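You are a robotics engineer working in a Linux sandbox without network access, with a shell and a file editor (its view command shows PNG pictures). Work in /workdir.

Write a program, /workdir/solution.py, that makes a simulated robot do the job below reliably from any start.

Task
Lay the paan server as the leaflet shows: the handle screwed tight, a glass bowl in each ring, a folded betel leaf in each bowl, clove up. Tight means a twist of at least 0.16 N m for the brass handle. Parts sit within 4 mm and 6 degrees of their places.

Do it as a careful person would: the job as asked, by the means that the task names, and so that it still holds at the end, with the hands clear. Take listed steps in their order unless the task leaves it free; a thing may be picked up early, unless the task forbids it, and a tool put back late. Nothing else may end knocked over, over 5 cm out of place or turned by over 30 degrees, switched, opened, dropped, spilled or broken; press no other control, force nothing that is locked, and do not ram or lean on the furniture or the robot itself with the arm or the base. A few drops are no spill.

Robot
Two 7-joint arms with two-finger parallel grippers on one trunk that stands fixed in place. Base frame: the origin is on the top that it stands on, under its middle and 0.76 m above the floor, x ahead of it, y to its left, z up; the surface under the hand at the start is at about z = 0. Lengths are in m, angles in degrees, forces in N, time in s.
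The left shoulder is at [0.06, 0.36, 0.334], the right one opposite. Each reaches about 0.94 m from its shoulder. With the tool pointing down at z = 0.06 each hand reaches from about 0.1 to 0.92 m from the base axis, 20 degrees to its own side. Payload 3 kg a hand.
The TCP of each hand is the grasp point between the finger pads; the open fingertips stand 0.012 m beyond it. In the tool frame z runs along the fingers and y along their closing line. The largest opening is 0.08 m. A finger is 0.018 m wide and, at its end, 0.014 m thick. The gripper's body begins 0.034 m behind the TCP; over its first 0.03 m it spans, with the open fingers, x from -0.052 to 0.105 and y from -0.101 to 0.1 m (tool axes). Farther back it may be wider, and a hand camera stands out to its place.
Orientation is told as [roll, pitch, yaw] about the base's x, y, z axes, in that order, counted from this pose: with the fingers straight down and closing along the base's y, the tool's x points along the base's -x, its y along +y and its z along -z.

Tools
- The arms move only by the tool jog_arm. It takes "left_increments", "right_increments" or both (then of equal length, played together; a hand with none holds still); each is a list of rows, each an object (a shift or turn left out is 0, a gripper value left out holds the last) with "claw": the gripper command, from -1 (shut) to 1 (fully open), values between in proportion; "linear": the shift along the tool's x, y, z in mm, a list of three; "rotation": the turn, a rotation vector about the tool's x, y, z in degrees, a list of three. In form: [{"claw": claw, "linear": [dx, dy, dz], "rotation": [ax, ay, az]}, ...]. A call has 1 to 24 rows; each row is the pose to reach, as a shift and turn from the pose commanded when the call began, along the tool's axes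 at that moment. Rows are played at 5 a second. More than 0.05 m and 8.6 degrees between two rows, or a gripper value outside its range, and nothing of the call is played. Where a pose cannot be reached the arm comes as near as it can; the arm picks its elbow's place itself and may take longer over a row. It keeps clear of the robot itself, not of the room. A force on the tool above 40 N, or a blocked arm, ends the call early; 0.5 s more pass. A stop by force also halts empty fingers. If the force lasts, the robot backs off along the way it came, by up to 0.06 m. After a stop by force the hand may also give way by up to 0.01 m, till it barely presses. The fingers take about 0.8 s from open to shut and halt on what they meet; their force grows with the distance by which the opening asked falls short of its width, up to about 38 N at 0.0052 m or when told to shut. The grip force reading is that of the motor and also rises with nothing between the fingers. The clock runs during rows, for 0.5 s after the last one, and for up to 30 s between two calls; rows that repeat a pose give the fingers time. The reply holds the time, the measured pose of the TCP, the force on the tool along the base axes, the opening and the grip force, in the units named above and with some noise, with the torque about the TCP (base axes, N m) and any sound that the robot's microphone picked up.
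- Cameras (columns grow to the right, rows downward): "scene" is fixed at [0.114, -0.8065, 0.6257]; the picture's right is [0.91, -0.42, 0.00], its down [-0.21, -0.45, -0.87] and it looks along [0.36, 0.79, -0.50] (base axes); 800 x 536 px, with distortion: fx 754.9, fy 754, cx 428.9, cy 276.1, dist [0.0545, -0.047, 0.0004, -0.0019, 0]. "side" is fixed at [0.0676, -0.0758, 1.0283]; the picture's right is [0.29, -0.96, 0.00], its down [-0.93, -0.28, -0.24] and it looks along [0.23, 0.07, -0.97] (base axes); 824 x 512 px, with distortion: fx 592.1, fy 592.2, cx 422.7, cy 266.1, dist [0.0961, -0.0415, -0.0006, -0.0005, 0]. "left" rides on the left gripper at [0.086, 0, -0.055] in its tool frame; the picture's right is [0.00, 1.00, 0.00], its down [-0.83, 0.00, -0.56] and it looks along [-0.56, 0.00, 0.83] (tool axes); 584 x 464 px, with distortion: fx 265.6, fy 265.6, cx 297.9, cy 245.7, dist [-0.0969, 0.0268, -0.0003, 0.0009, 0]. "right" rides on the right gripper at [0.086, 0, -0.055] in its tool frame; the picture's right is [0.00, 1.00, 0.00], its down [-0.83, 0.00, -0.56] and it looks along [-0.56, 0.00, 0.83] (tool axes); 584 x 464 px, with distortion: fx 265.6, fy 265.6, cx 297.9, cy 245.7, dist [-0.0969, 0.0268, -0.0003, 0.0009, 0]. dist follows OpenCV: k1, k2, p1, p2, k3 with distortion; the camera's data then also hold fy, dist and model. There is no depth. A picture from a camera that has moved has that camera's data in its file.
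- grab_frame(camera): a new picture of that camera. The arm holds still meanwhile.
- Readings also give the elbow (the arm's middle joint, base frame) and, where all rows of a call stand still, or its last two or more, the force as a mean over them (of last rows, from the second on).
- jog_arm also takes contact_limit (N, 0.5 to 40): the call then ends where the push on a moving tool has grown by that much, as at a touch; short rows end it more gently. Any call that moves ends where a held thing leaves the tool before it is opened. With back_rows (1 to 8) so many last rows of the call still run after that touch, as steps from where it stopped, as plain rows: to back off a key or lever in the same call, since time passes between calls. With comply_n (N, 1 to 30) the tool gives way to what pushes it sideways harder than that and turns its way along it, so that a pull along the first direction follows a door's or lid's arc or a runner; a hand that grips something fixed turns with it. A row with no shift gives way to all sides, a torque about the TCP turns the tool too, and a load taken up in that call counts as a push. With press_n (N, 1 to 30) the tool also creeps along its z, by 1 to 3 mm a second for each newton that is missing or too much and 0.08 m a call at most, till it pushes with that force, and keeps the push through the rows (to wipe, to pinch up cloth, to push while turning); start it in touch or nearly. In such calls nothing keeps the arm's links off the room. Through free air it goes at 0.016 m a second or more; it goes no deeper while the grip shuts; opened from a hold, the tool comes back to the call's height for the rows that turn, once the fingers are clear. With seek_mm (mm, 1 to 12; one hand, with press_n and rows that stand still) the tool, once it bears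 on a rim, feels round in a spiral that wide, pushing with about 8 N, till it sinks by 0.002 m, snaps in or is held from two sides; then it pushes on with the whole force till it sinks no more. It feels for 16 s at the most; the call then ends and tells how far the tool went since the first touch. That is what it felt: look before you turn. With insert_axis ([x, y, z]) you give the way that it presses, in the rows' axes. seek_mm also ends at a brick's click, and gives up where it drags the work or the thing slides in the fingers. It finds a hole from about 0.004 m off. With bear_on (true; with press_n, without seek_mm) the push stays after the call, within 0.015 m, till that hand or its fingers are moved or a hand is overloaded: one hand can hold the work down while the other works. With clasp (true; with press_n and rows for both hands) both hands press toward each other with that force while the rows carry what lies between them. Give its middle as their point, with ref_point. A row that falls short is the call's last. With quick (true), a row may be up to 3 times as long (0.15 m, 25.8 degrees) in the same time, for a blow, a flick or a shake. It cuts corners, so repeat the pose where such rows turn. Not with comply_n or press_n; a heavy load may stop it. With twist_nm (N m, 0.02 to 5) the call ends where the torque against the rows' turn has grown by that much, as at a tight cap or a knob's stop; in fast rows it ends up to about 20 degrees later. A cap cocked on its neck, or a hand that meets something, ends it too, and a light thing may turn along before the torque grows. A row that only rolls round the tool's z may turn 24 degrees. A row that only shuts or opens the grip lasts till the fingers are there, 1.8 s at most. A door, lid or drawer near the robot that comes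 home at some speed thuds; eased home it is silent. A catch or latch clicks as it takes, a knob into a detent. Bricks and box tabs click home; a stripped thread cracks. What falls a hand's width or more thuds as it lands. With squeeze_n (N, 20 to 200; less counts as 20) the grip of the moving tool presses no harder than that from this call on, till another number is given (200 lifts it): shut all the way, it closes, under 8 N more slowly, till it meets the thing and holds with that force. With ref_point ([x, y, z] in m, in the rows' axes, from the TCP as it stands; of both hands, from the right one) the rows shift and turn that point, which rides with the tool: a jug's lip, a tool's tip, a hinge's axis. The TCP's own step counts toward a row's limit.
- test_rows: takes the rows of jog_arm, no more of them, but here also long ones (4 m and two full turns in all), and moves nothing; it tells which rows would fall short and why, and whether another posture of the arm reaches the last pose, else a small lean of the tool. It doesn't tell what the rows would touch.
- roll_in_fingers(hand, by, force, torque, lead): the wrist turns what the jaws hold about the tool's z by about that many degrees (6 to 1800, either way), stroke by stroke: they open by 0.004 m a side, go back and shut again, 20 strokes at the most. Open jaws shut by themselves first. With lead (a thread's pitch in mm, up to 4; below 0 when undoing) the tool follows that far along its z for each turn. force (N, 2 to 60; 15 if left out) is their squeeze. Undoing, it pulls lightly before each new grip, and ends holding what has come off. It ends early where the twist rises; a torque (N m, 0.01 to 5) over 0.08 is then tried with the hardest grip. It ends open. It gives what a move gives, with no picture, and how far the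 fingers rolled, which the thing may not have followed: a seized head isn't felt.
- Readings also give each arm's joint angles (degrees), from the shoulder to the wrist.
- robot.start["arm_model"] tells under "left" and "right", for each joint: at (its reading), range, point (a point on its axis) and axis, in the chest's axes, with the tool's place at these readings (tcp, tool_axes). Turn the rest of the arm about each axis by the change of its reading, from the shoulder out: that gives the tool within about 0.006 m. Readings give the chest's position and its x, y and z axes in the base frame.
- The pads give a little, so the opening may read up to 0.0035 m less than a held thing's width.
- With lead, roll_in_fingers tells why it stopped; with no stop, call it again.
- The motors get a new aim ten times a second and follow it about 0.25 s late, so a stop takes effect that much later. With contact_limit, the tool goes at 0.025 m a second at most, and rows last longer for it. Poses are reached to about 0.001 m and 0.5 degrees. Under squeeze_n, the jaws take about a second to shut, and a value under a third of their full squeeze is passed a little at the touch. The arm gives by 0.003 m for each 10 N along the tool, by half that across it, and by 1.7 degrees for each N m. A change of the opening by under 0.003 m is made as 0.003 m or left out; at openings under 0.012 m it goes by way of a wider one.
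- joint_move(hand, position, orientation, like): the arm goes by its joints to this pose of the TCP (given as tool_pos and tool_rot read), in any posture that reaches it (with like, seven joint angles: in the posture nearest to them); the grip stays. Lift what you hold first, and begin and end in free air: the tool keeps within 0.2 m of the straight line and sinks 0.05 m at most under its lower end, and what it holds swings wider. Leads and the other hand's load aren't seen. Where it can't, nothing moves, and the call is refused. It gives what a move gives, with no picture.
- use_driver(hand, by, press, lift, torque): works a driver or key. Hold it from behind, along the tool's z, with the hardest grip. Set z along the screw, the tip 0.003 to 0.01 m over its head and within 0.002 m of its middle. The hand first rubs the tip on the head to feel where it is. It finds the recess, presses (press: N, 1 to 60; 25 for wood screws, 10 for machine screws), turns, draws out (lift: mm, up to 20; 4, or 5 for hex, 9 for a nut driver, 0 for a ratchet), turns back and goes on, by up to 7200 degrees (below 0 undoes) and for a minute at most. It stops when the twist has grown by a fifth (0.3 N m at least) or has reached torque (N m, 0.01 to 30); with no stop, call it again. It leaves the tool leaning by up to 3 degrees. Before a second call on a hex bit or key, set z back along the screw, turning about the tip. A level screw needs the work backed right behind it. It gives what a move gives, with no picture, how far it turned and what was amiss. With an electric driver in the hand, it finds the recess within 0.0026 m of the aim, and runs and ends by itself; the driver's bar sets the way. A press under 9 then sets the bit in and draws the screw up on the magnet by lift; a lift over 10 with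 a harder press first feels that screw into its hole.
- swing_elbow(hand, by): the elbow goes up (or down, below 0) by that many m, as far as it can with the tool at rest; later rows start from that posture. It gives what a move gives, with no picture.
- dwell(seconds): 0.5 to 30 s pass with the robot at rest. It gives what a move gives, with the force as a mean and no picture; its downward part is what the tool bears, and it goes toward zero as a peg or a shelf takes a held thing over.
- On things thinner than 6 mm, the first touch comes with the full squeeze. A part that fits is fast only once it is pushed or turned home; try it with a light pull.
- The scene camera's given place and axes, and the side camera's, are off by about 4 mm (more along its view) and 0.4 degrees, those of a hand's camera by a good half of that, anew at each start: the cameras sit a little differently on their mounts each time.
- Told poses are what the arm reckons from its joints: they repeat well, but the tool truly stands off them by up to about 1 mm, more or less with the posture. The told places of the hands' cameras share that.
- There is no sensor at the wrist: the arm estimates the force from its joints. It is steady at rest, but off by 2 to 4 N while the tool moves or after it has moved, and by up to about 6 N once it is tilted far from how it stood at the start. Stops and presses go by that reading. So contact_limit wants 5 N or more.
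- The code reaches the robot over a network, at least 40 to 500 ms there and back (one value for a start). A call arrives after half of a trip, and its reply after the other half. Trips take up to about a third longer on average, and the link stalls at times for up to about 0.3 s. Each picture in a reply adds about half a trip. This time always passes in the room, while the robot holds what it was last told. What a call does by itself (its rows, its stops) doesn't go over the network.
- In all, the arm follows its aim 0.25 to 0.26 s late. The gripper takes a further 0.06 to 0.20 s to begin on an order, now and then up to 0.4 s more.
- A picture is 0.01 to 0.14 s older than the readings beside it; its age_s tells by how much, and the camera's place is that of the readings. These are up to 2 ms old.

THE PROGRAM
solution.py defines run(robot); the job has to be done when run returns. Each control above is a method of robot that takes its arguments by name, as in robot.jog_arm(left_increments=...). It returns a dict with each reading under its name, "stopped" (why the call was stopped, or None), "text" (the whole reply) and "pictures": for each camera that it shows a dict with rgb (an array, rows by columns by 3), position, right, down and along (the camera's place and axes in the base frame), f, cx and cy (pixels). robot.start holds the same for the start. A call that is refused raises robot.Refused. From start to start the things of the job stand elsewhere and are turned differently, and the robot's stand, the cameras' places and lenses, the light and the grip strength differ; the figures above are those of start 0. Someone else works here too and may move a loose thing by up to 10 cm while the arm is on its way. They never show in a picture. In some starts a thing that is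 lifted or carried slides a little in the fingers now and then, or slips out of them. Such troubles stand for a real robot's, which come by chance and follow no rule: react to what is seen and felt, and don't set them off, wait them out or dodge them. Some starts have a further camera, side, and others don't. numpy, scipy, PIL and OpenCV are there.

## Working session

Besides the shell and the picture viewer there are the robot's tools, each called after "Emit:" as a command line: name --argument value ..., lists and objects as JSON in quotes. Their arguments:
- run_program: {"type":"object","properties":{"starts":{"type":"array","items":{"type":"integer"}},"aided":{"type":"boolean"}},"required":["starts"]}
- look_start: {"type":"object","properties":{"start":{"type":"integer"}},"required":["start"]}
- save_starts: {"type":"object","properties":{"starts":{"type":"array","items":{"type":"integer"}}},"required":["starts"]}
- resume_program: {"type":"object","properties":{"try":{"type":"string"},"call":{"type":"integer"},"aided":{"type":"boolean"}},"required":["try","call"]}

Start 0 reads:
clock: 0.0
left_tool_pos: [0.5543, 0.0757, 0.3497]
left_tool_rot: [0.0, 0.0, 0.0]
left_force: [0.0, 0.0, 0.0]
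left_torque: [0.0, 0.0, 0.0]
left_grip_width: 0.08
left_grasp_force: 0.1
left_joint angles: [23.0, 3.2, 7.0, 112.0, -0.4, 64.9, 30.2]
left_elbow: [0.1469, 0.312, 0.6451]
right_tool_pos: [0.5243, -0.42, 0.2482]
right_tool_rot: [0.0, 0.0, 0.0]
right_force: [0.0, 0.0, 0.0]
right_torque: [0.0, 0.0, 0.0]
right_grip_width: 0.08
right_grasp_force: 0.0
right_joint angles: [-8.0, -6.9, 0.6, 140.1, 0.1, 46.9, -7.4]
right_elbow: [0.103, -0.3649, 0.6579]
chest position: [-0.0001, -0.0001, 0.3339]
chest axes: [[1.0, 0.0, 0.0], [0.0, 1.0, 0.0], [0.0, 0.0, 1.0]]
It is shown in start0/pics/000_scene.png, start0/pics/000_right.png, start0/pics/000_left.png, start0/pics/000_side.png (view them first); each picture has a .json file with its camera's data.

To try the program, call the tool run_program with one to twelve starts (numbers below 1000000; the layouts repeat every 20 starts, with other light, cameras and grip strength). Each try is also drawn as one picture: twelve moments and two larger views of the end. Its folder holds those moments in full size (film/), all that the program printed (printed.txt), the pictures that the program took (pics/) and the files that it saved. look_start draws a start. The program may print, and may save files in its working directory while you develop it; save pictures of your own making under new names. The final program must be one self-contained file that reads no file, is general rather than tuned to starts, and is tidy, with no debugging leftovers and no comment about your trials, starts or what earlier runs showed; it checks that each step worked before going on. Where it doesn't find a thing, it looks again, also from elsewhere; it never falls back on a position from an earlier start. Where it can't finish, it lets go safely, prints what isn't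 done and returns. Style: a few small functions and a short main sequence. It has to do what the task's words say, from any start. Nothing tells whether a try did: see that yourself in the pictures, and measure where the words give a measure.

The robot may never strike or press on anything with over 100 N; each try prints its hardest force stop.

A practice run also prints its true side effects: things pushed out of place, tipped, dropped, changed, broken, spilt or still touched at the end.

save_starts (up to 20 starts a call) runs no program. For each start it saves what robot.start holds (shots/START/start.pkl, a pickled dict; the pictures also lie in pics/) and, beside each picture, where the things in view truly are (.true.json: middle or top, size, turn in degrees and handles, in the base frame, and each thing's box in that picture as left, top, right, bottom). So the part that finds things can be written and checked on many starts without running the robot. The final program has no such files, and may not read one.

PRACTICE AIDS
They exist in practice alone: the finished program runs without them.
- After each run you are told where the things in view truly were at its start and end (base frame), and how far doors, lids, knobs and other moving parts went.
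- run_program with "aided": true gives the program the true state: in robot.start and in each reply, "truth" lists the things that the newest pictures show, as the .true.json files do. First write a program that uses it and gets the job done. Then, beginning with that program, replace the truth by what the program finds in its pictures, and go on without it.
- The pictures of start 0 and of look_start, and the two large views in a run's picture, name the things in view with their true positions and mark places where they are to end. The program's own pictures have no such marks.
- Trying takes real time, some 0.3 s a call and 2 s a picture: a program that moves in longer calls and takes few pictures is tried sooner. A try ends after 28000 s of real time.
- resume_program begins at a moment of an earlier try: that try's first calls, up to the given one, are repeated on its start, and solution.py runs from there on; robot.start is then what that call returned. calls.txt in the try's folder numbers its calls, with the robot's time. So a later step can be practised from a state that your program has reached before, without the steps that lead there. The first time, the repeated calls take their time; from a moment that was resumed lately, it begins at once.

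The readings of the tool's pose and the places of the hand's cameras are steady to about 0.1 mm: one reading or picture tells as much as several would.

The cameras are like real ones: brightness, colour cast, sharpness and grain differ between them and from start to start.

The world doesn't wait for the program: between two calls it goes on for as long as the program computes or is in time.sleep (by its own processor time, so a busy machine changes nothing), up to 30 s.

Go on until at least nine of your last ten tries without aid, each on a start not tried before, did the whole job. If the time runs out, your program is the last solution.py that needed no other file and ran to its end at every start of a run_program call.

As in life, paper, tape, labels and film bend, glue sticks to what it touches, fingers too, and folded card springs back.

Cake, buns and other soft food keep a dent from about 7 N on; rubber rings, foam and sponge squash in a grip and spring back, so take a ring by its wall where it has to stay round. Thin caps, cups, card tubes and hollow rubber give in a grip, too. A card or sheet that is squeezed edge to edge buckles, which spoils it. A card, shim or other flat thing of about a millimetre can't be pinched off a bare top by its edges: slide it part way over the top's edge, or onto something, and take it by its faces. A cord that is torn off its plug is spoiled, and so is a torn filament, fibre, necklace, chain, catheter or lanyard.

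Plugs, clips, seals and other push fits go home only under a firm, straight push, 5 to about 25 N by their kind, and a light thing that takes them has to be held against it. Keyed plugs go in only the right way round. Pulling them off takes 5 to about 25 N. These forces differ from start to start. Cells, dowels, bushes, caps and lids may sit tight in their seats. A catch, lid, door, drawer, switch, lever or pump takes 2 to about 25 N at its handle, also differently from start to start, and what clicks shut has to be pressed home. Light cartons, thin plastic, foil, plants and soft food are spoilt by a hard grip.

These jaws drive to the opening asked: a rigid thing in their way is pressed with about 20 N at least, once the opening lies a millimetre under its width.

```bash
cd /workdir; ls -laR . | head -50; cat start0/pics/*.json; nproc; python3 -c "import cv2,scipy,numpy;print(cv2.__version__,scipy.__version__,numpy.__version__)"
```

```text
.:
total 16
drwxr-xr-x  4 agent agent 4096 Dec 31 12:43 .
drwxr-xr-x 22 root  root  4096 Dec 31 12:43 ..
drwxr-xr-x  2 agent agent 4096 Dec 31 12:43 pics
drwxr-xr-x  3 agent agent 4096 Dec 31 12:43 start0

./pics:
total 8
drwxr-xr-x 2 agent agent 4096 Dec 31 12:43 .
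drwxr-xr-x 4 agent agent 4096 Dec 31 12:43 ..

./start0:
total 12
drwxr-xr-x 3 agent agent 4096 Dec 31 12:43 .
drwxr-xr-x 4 agent agent 4096 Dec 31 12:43 ..
drwxr-xr-x 2 agent agent 4096 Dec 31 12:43 pics

./start0/pics:
total 2252
drwxr-xr-x 2 agent agent   4096 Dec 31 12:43 .
drwxr-xr-x 3 agent agent   4096 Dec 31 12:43 ..
-rw-r--r-- 1 agent agent    275 Jan  1  1970 000_left.json
-rw-r--r-- 1 agent agent 424273 Jan  1  1970 000_left.png
-rw-r--r-- 1 agent agent    276 Jan  1  1970 000_right.json
-rw-r--r-- 1 agent agent 427902 Jan  1  1970 000_right.png
-rw-r--r-- 1 agent agent    274 Jan  1  1970 000_scene.json
-rw-r--r-- 1 agent agent 692358 Jan  1  1970 000_scene.png
-rw-r--r-- 1 agent agent    279 Jan  1  1970 000_side.json
-rw-r--r-- 1 agent agent 726847 Jan  1  1970 000_side.png
{"position": [0.4696, 0.0753, 0.4049], "right": [-0.0004, 1.0, -0.0012], "down": [0.8267, 0.001, 0.5628], "along": [0.5628, -0.0007, -0.8267], "f": 265.6, "cx": 297.9, "cy": 245.7, "fy": 265.6, "dist": [-0.0969, 0.0268, -0.0003, 0.0009, 0], "model": "radial", "age_s": 0.018}{"position": [0.4389, -0.421, 0.3033], "right": [-0.0003, 1.0, -0.0007], "down": [0.8264, 0.0007, 0.5632], "along": [0.5632, -0.0005, -0.8264], "f": 265.6, "cx": 297.9, "cy": 245.7, "fy": 265.6, "dist": [-0.0969, 0.0268, -0.0003, 0.0009, 0], "model": "radial", "age_s": 0.018}{"position": [0.114, -0.8065, 0.6257], "right": [0.9079, -0.4192, 0.0], "down": [-0.209, -0.4527, -0.8668], "along": [0.3634, 0.787, -0.4986], "f": 754.9, "cx": 428.9, "cy": 276.1, "fy": 754.0, "dist": [0.0545, -0.047, 0.0004, -0.0019, 0], "model": "radial", "age_s": 0.035}{"position": [0.0676, -0.0758, 1.0283], "right": [0.2888, -0.9574, 0.0], "down": [-0.9291, -0.2803, -0.2413], "along": [0.2311, 0.0697, -0.9704], "f": 592.1, "cx": 422.7, "cy":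 266.1, "fy": 592.2, "dist": [0.0961, -0.0415, -0.0006, -0.0005, 0], "model": "radial", "age_s": 0.028}2
4.12.0 1.16.1 2.3.5
```

View /workdir/start0/pics/000_scene.png

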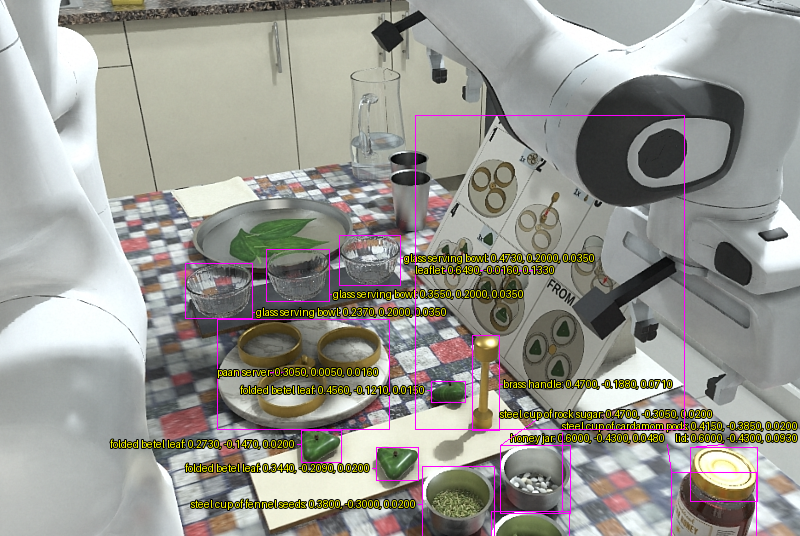

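View /workdir/start0/pics/000_side.png

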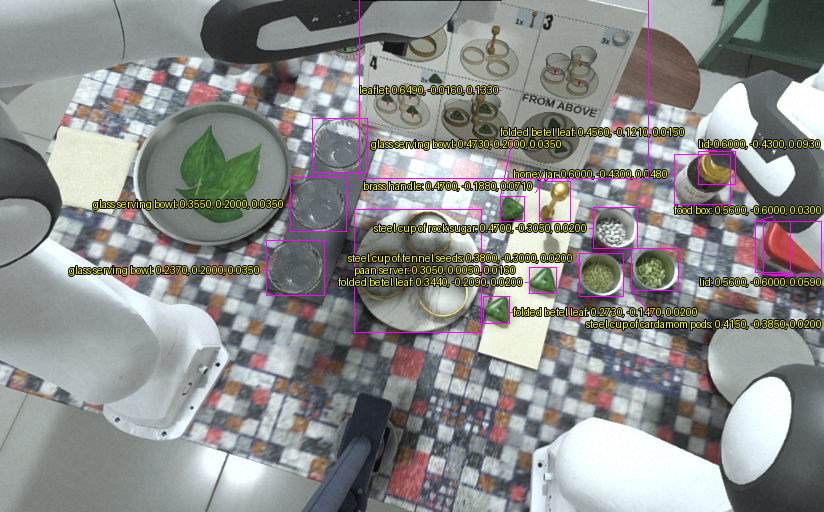

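View /workdir/start0/pics/000_left.png

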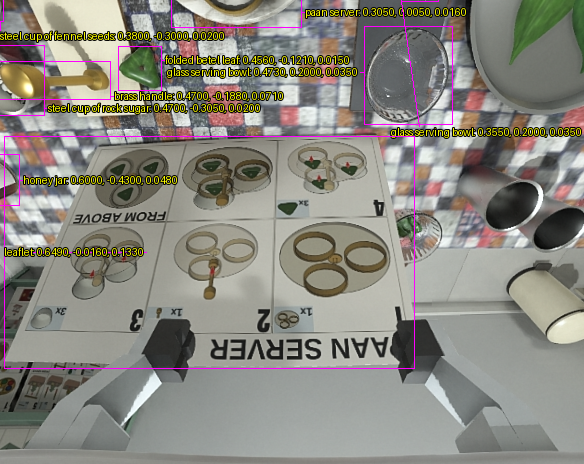

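View /workdir/start0/pics/000_right.png

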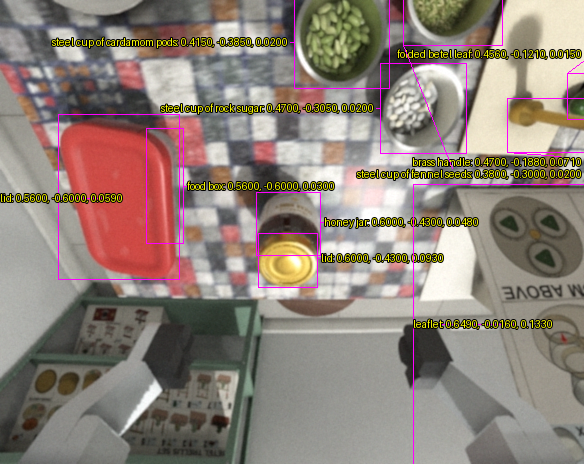

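Emit:
save_starts --starts '[0,1,2,3,4,5,6,7,8,9,10,11,12,13,14,15,16,17,18,19]'

```text
shots/0: start.pkl, pics/000_scene.true.json, pics/000_right.true.json, pics/000_left.true.json, pics/000_side.true.json
shots/1: start.pkl, pics/000_scene.true.json, pics/000_right.true.json, pics/000_left.true.json, pics/000_side.true.json
shots/2: start.pkl, pics/000_scene.true.json, pics/000_right.true.json, pics/000_left.true.json, pics/000_side.true.json
shots/3: start.pkl, pics/000_scene.true.json, pics/000_right.true.json, pics/000_left.true.json, pics/000_side.true.json
shots/4: start.pkl, pics/000_scene.true.json, pics/000_right.true.json, pics/000_left.true.json, pics/000_side.true.json
shots/5: start.pkl, pics/000_scene.true.json, pics/000_right.true.json, pics/000_left.true.json, pics/000_side.true.json
shots/6: start.pkl, pics/000_scene.true.json, pics/000_right.true.json, pics/000_left.true.json, pics/000_side.true.json
shots/7: start.pkl, pics/000_scene.true.json, pics/000_right.true.json, pics/000_left.true.json, pics/000_side.true.json
shots/8: start.pkl, pics/000_scene.true.json, pics/000_right.true.json, pics/000_left.true.json, pics/000_side.true.json
shots/9: start.pkl, pics/000_scene.true.json, pics/000_right.true.json, pics/000_left.true.json, pics/000_side.true.json
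shots/10: start.pkl, pics/000_scene.true.json, pics/000_right.true.json, pics/000_left.true.json, pics/000_side.true.json
shots/11: start.pkl, pics/000_scene.true.json, pics/000_right.true.json, pics/000_left.true.json, pics/000_side.true.json
shots/12: start.pkl, pics/000_scene.true.json, pics/000_right.true.json, pics/000_left.true.json, pics/000_side.true.json
shots/13: start.pkl, pics/000_scene.true.json, pics/000_right.true.json, pics/000_left.true.json, pics/000_side.true.json
shots/14: start.pkl, pics/000_scene.true.json, pics/000_right.true.json, pics/000_left.true.json, pics/000_side.true.json
shots/15: start.pkl, pics/000_scene.true.json, pics/000_right.true.json, pics/000_left.true.json, pics/000_side.true.json
shots/16: start.pkl, pics/000_scene.true.json, pics/000_right.true.json, pics/000_left.true.json, pics/000_side.true.json
shots/17: start.pkl, pics/000_scene.true.json, pics/000_right.true.json, pics/000_left.true.json, pics/000_side.true.json
shots/18: start.pkl, pics/000_scene.true.json, pics/000_right.true.json, pics/000_left.true.json, pics/000_side.true.json
shots/19: start.pkl, pics/000_scene.true.json, pics/000_right.true.json, pics/000_left.true.json, pics/000_side.true.json
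```

```bash
cd /workdir; ls -R shots | head -40; cat shots/0/pics/*scene.true.json
```

```text
shots:
0
1
10
11
12
13
14
15
16
17
18
19
2
3
4
5
6
7
8
9

shots/0:
pics
start.pkl

shots/0/pics:
000_left.json
000_left.png
000_left.true.json
000_right.json
000_right.png
000_right.true.json
000_scene.json
000_scene.png
000_scene.true.json
000_side.json
000_side.png
000_side.true.json

{"time_s": 0.0, "things": [{"name": "paan server", "centre": [0.305, 0.005, 0.016], "size": [0.224, 0.224, 0.032], "yaw": -90.0, "tilt": 0, "foot_top_z": [0.0, 0.032], "box": [217, 319, 389, 429]}, {"name": "glass serving bowl", "centre": [0.237, 0.2, 0.035], "size": [0.096, 0.095, 0.054], "yaw": -90.0, "tilt": 0, "foot_top_z": [0.008, 0.062], "box": [185, 263, 252, 318]}, {"name": "folded betel leaf", "centre": [0.273, -0.147, 0.02], "size": [0.042, 0.044, 0.025], "yaw": 110.0, "tilt": 0, "foot_top_z": [0.008, 0.033], "box": [301, 430, 341, 462]}, {"name": "glass serving bowl", "centre": [0.355, 0.2, 0.035], "size": [0.096, 0.095, 0.054], "yaw": -50.0, "tilt": 0, "foot_top_z": [0.008, 0.062], "box": [266, 249, 329, 301]}, {"name": "folded betel leaf", "centre": [0.344, -0.209, 0.02], "size": [0.042, 0.044, 0.025], "yaw": 120.0, "tilt": 0, "foot_top_z": [0.008, 0.033], "box": [376, 447, 418, 480]}, {"name": "glass serving bowl", "centre": [0.473, 0.2, 0.035], "size": [0.096, 0.095, 0.054], "yaw": -10.0, "tilt": 0, "foot_top_z": [0.008, 0.062], "box": [339, 235, 400, 285]}, {"name": "folded betel leaf", "centre": [0.456, -0.121, 0.015], "size": [0.042, 0.044, 0.025], "yaw": 156.0, "tilt": 27, "foot_top_z": [-0.01, 0.039], "box": [431, 381, 465, 402]}, {"name": "brass handle", "centre": [0.47, -0.188, 0.071], "size": [0.028, 0.028, 0.125], "yaw": -90.0, "tilt": 0, "foot_top_z": [0.008, 0.133], "box":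 [472, 335, 499, 430]}, {"name": "lid", "centre": [0.6, -0.43, 0.093], "size": [0.06, 0.059, 0.014], "yaw": -102.0, "tilt": 0, "foot_top_z": [0.086, 0.1], "box": [690, 447, 757, 501]}, {"name": "honey jar", "centre": [0.6, -0.43, 0.048], "size": [0.07, 0.07, 0.096], "yaw": -102.0, "tilt": 0, "foot_top_z": [0.0, 0.096], "box": [671, 472, 756, 565]}, {"name": "steel cup of cardamom pods", "centre": [0.415, -0.385, 0.02], "size": [0.074, 0.072, 0.04], "yaw": -90.0, "tilt": 0, "foot_top_z": [0.0, 0.04], "box": [491, 511, 569, 564]}, {"name": "lid", "centre": [0.56, -0.6, 0.059], "size": [0.17, 0.098, 0.017], "yaw": -12.0, "tilt": 0, "foot_top_z": [0.051, 0.068]}, {"name": "steel cup of rock sugar", "centre": [0.47, -0.305, 0.02], "size": [0.074, 0.072, 0.04], "yaw": -90.0, "tilt": 0, "foot_top_z": [0.0, 0.04], "box": [500, 445, 570, 513]}, {"name": "food box", "centre": [0.56, -0.6, 0.03], "size": [0.162, 0.09, 0.061], "yaw": -12.0, "tilt": 0, "foot_top_z": [0.0, 0.061]}, {"name": "leaflet", "centre": [0.649, -0.016, 0.133], "size": [0.42, 0.193, 0.265], "yaw": -88.0, "tilt": 0, "foot_top_z": [0.0, 0.265], "box": [415, 115, 684, 429]}, {"name": "steel cup of fennel seeds", "centre": [0.38, -0.3, 0.02], "size": [0.074, 0.072, 0.04], "yaw": -90.0, "tilt": 0, "foot_top_z": [0.0, 0.04], "box": [422, 466, 494, 537]}]}
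```

```bash
cd /workdir; cat > summ.py <<'E'
import json,pickle,glob,numpy as np
for s in range(20):
    st=pickle.load(open(f'shots/{s}/start.pkl','rb'))
    th={}
    for f in glob.glob(f'shots/{s}/pics/*.true.json'):
        for t in json.load(open(f))['things']:
            th[(t['name'],tuple(t.get('centre',t.get('top'))))]=t
    print('==',s,list(st['pictures']),st['left_tool_pos'],st['right_tool_pos'],st['left_tool_rot'],st['chest position'],'scene',st['pictures']['scene']['position'],'side',st['pictures'].get('side',{}).get('position'))
    for k,t in sorted(th.items()):
        print('   ',t['name'],k[1],t['size'],t['yaw'],t['tilt'],t['foot_top_z'], {a:b for a,b in t.items() if a not in('name','centre','size','yaw','tilt','foot_top_z','box')} or '')
E
python3 summ.py > summ.txt; grep -E "==|server|handle|bowl|betel|leaflet" summ.txt; python3 -c "
import pickle
st=pickle.load(open('shots/0/start.pkl','rb'))
for k,v in st.items():
    if k!='pictures': print(k,v)
print({k:(v if k!='rgb' else v.shape) for k,v in st['pictures']['left'].items()})
"
```

```text
== 0 ['scene', 'right', 'left', 'side'] [0.5543, 0.0757, 0.3497] [0.5243, -0.42, 0.2482] [0.0, 0.0, 0.0] [-0.0001, -0.0001, 0.3339] scene [ 0.114  -0.8065  0.6257] side [ 0.0676 -0.0758  1.0283]
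    brass handle (0.47, -0.188, 0.071) [0.028, 0.028, 0.125] -90.0 0 [0.008, 0.133] 
    folded betel leaf (0.273, -0.147, 0.02) [0.042, 0.044, 0.025] 110.0 0 [0.008, 0.033] 
    folded betel leaf (0.344, -0.209, 0.02) [0.042, 0.044, 0.025] 120.0 0 [0.008, 0.033] 
    folded betel leaf (0.456, -0.121, 0.015) [0.042, 0.044, 0.025] 156.0 27 [-0.01, 0.039] 
    glass serving bowl (0.237, 0.2, 0.035) [0.096, 0.095, 0.054] -90.0 0 [0.008, 0.062] 
    glass serving bowl (0.355, 0.2, 0.035) [0.096, 0.095, 0.054] -50.0 0 [0.008, 0.062] 
    glass serving bowl (0.473, 0.2, 0.035) [0.096, 0.095, 0.054] -10.0 0 [0.008, 0.062] 
    leaflet (0.649, -0.016, 0.133) [0.42, 0.193, 0.265] -88.0 0 [0.0, 0.265] 
    paan server (0.305, 0.005, 0.016) [0.224, 0.224, 0.032] -90.0 0 [0.0, 0.032] 
== 1 ['scene', 'right', 'left', 'side'] [0.5428, 0.0129, 0.2482] [0.3576, -0.3957, 0.342] [0.0, 0.0, 0.0] [-0.0001, 0.0001, 0.334] scene [-0.1819  0.3244  0.8202] side [ 0.0914 -0.1757  1.0128]
    brass handle (0.42, -0.188, 0.071) [0.028, 0.028, 0.125] -90.0 0 [0.008, 0.133] 
    folded betel leaf (0.13, -0.153, 0.015) [0.042, 0.044, 0.025] 174.0 21 [-0.004, 0.035] 
    folded betel leaf (0.269, -0.183, 0.02) [0.042, 0.044, 0.025] -18.0 0 [0.008, 0.033] 
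    folded betel leaf (0.344, -0.192, 0.02) [0.042, 0.044, 0.025] 29.0 0 [0.008, 0.033] 
    glass bowl (0.623, 0.257, 0.027) [0.096, 0.095, 0.054] -6.0 0 [0.0, 0.054] 
    glass serving bowl (0.187, 0.2, 0.035) [0.096, 0.095, 0.054] -90.0 0 [0.008, 0.062] 
    glass serving bowl (0.305, 0.2, 0.035) [0.096, 0.095, 0.054] -50.0 0 [0.008, 0.062] 
    glass serving bowl (0.423, 0.2, 0.035) [0.096, 0.095, 0.054] -10.0 0 [0.008, 0.062] 
    leaflet (0.593, -0.03, 0.133) [0.42, 0.193, 0.265] -90.0 0 [0.0, 0.265] 
    paan server (0.255, 0.005, 0.016) [0.224, 0.224, 0.032] -90.0 0 [0.0, 0.032] 
stopped None
text clock: 0.0
left_tool_pos: [0.5543, 0.0757, 0.3497]
left_tool_rot: [0.0, 0.0, 0.0]
left_force: [0.0, 0.0, 0.0]
left_torque: [0.0, 0.0, 0.0]
left_grip_width: 0.08
left_grasp_force: 0.1
left_joint angles: [23.0, 3.2, 7.0, 112.0, -0.4, 64.9, 30.2]
left_elbow: [0.1469, 0.312, 0.6451]
right_tool_pos: [0.5243, -0.42, 0.2482]
right_tool_rot: [0.0, 0.0, 0.0]
right_force: [0.0, 0.0, 0.0]
right_torque: [0.0, 0.0, 0.0]
right_grip_width: 0.08
right_grasp_force: 0.0
right_joint angles: [-8.0, -6.9, 0.6, 140.1, 0.1, 46.9, -7.4]
right_elbow: [0.103, -0.3649, 0.6579]
chest position: [-0.0001, -0.0001, 0.3339]
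chest axes: [[1.0, 0.0, 0.0], [0.0, 1.0, 0.0], [0.0, 0.0, 1.0]]
clock 0.0
left_tool_pos [0.5543, 0.0757, 0.3497]
left_tool_rot [0.0, 0.0, 0.0]
left_force [0.0, 0.0, 0.0]
left_torque [0.0, 0.0, 0.0]
left_grip_width 0.08
left_grasp_force 0.1
left_joint angles [23.0, 3.2, 7.0, 112.0, -0.4, 64.9, 30.2]
left_elbow [0.1469, 0.312, 0.6451]
right_tool_pos [0.5243, -0.42, 0.2482]
right_tool_rot [0.0, 0.0, 0.0]
right_force [0.0, 0.0, 0.0]
right_torque [0.0, 0.0, 0.0]
right_grip_width 0.08
right_grasp_force 0.0
right_joint angles [-8.0, -6.9, 0.6, 140.1, 0.1, 46.9, -7.4]
right_elbow [0.103, -0.3649, 0.6579]
chest position [-0.0001, -0.0001, 0.3339]
chest axes [[1.0, 0.0, 0.0], [0.0, 1.0, 0.0], [0.0, 0.0, 1.0]]
arm_model {'left': {'at': [23.03, 3.17, 7.0, 111.98, -0.4, 64.91, 30.2], 'range': [[-164.0, 164.0], [-99.0, 99.0], [-164.0, 164.0], [6.0, 174.0], [-164.0, 164.0], [-33.0, 179.0], [-209.0, 119.0]], 'point': [[0.06, 0.36, 0.0], [0.06, 0.36, 0.0], [0.0761, 0.3532, 0.3156], [0.1474, 0.3119, 0.311], [0.4784, 0.1199, 0.2227], [0.4784, 0.1199, 0.2227], [0.5544, 0.0756, 0.1156]], 'axis': [[0.0, 0.0, -1.0], [0.3913, 0.9203, 0.0], [-0.0509, 0.0216, -0.9985], [0.5004, 0.8658, -0.0067], [-0.7824, 0.4555, 0.4246], [0.5029, 0.8643, -0.0004], [0.0008, 0.0001, 1.0]], 'slides': [False, False, False, False, False, False, False], 'tcp': [0.5543, 0.0756, 0.0156], 'tool_axes': [[-1.0, 0.0, 0.0008], [0.0, 1.0, -0.0001], [-0.0008, -0.0001, -1.0]]}, 'right': {'at': [-7.97, -6.95, 0.61, 140.1, 0.12, 46.87, -7.44], 'range': [[-164.0, 164.0], [-99.0, 99.0], [-164.0, 164.0], [6.0, 174.0], [-164.0, 164.0], [-33.0, 179.0], [-209.0, 119.0]], 'point': [[0.06, -0.36, 0.0], [0.06, -0.36, 0.0], [0.0221, -0.3547, 0.3137], [0.1034, -0.3652, 0.3237], [0.4371, -0.4086, 0.1213], [0.4371, -0.4086, 0.1213], [0.5244,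 -0.42, 0.0142]], 'axis': [[0.0, 0.0, 1.0], [0.1387, 0.9903, 0.0], [-0.1198, 0.0168, 0.9927], [0.1282, 0.9917, -0.0013], [0.7235, -0.0944, -0.6839], [0.1296, 0.9916, 0.0002], [-0.0003, 0.0003, -1.0]], 'slides': [False, False, False, False, False, False, False], 'tcp': [0.5243, -0.42, -0.0858], 'tool_axes': [[-1.0, 0.0002, 0.0003], [0.0002, 1.0, 0.0003], [-0.0003, 0.0003, -1.0]]}}
{'position': array([0.4696, 0.0753, 0.4049]), 'right': array([-4.0e-04,  1.0e+00, -1.2e-03]), 'down': array([0.8267, 0.001 , 0.5628]), 'along': array([ 5.628e-01, -7.000e-04, -8.267e-01]), 'f': 265.6, 'cx': 297.9, 'cy': 245.7, 'fy': 265.6, 'dist': array([-0.0969,  0.0268, -0.0003,  0.0009,  0.    ]), 'model': 'radial', 'age_s': 0.018, 'rgb': (464, 584, 3)}Traceback (most recent call last):
  File "/workdir/summ.py", line 10, in <module>
    print('   ',t['name'],k[1],t['size'],t['yaw'],t['tilt'],t['foot_top_z'], {a:b for a,b in t.items() if a not in('name','centre','size','yaw','tilt','foot_top_z','box')} or '')
                               ~^^^^^^^^
KeyError: 'size'
```

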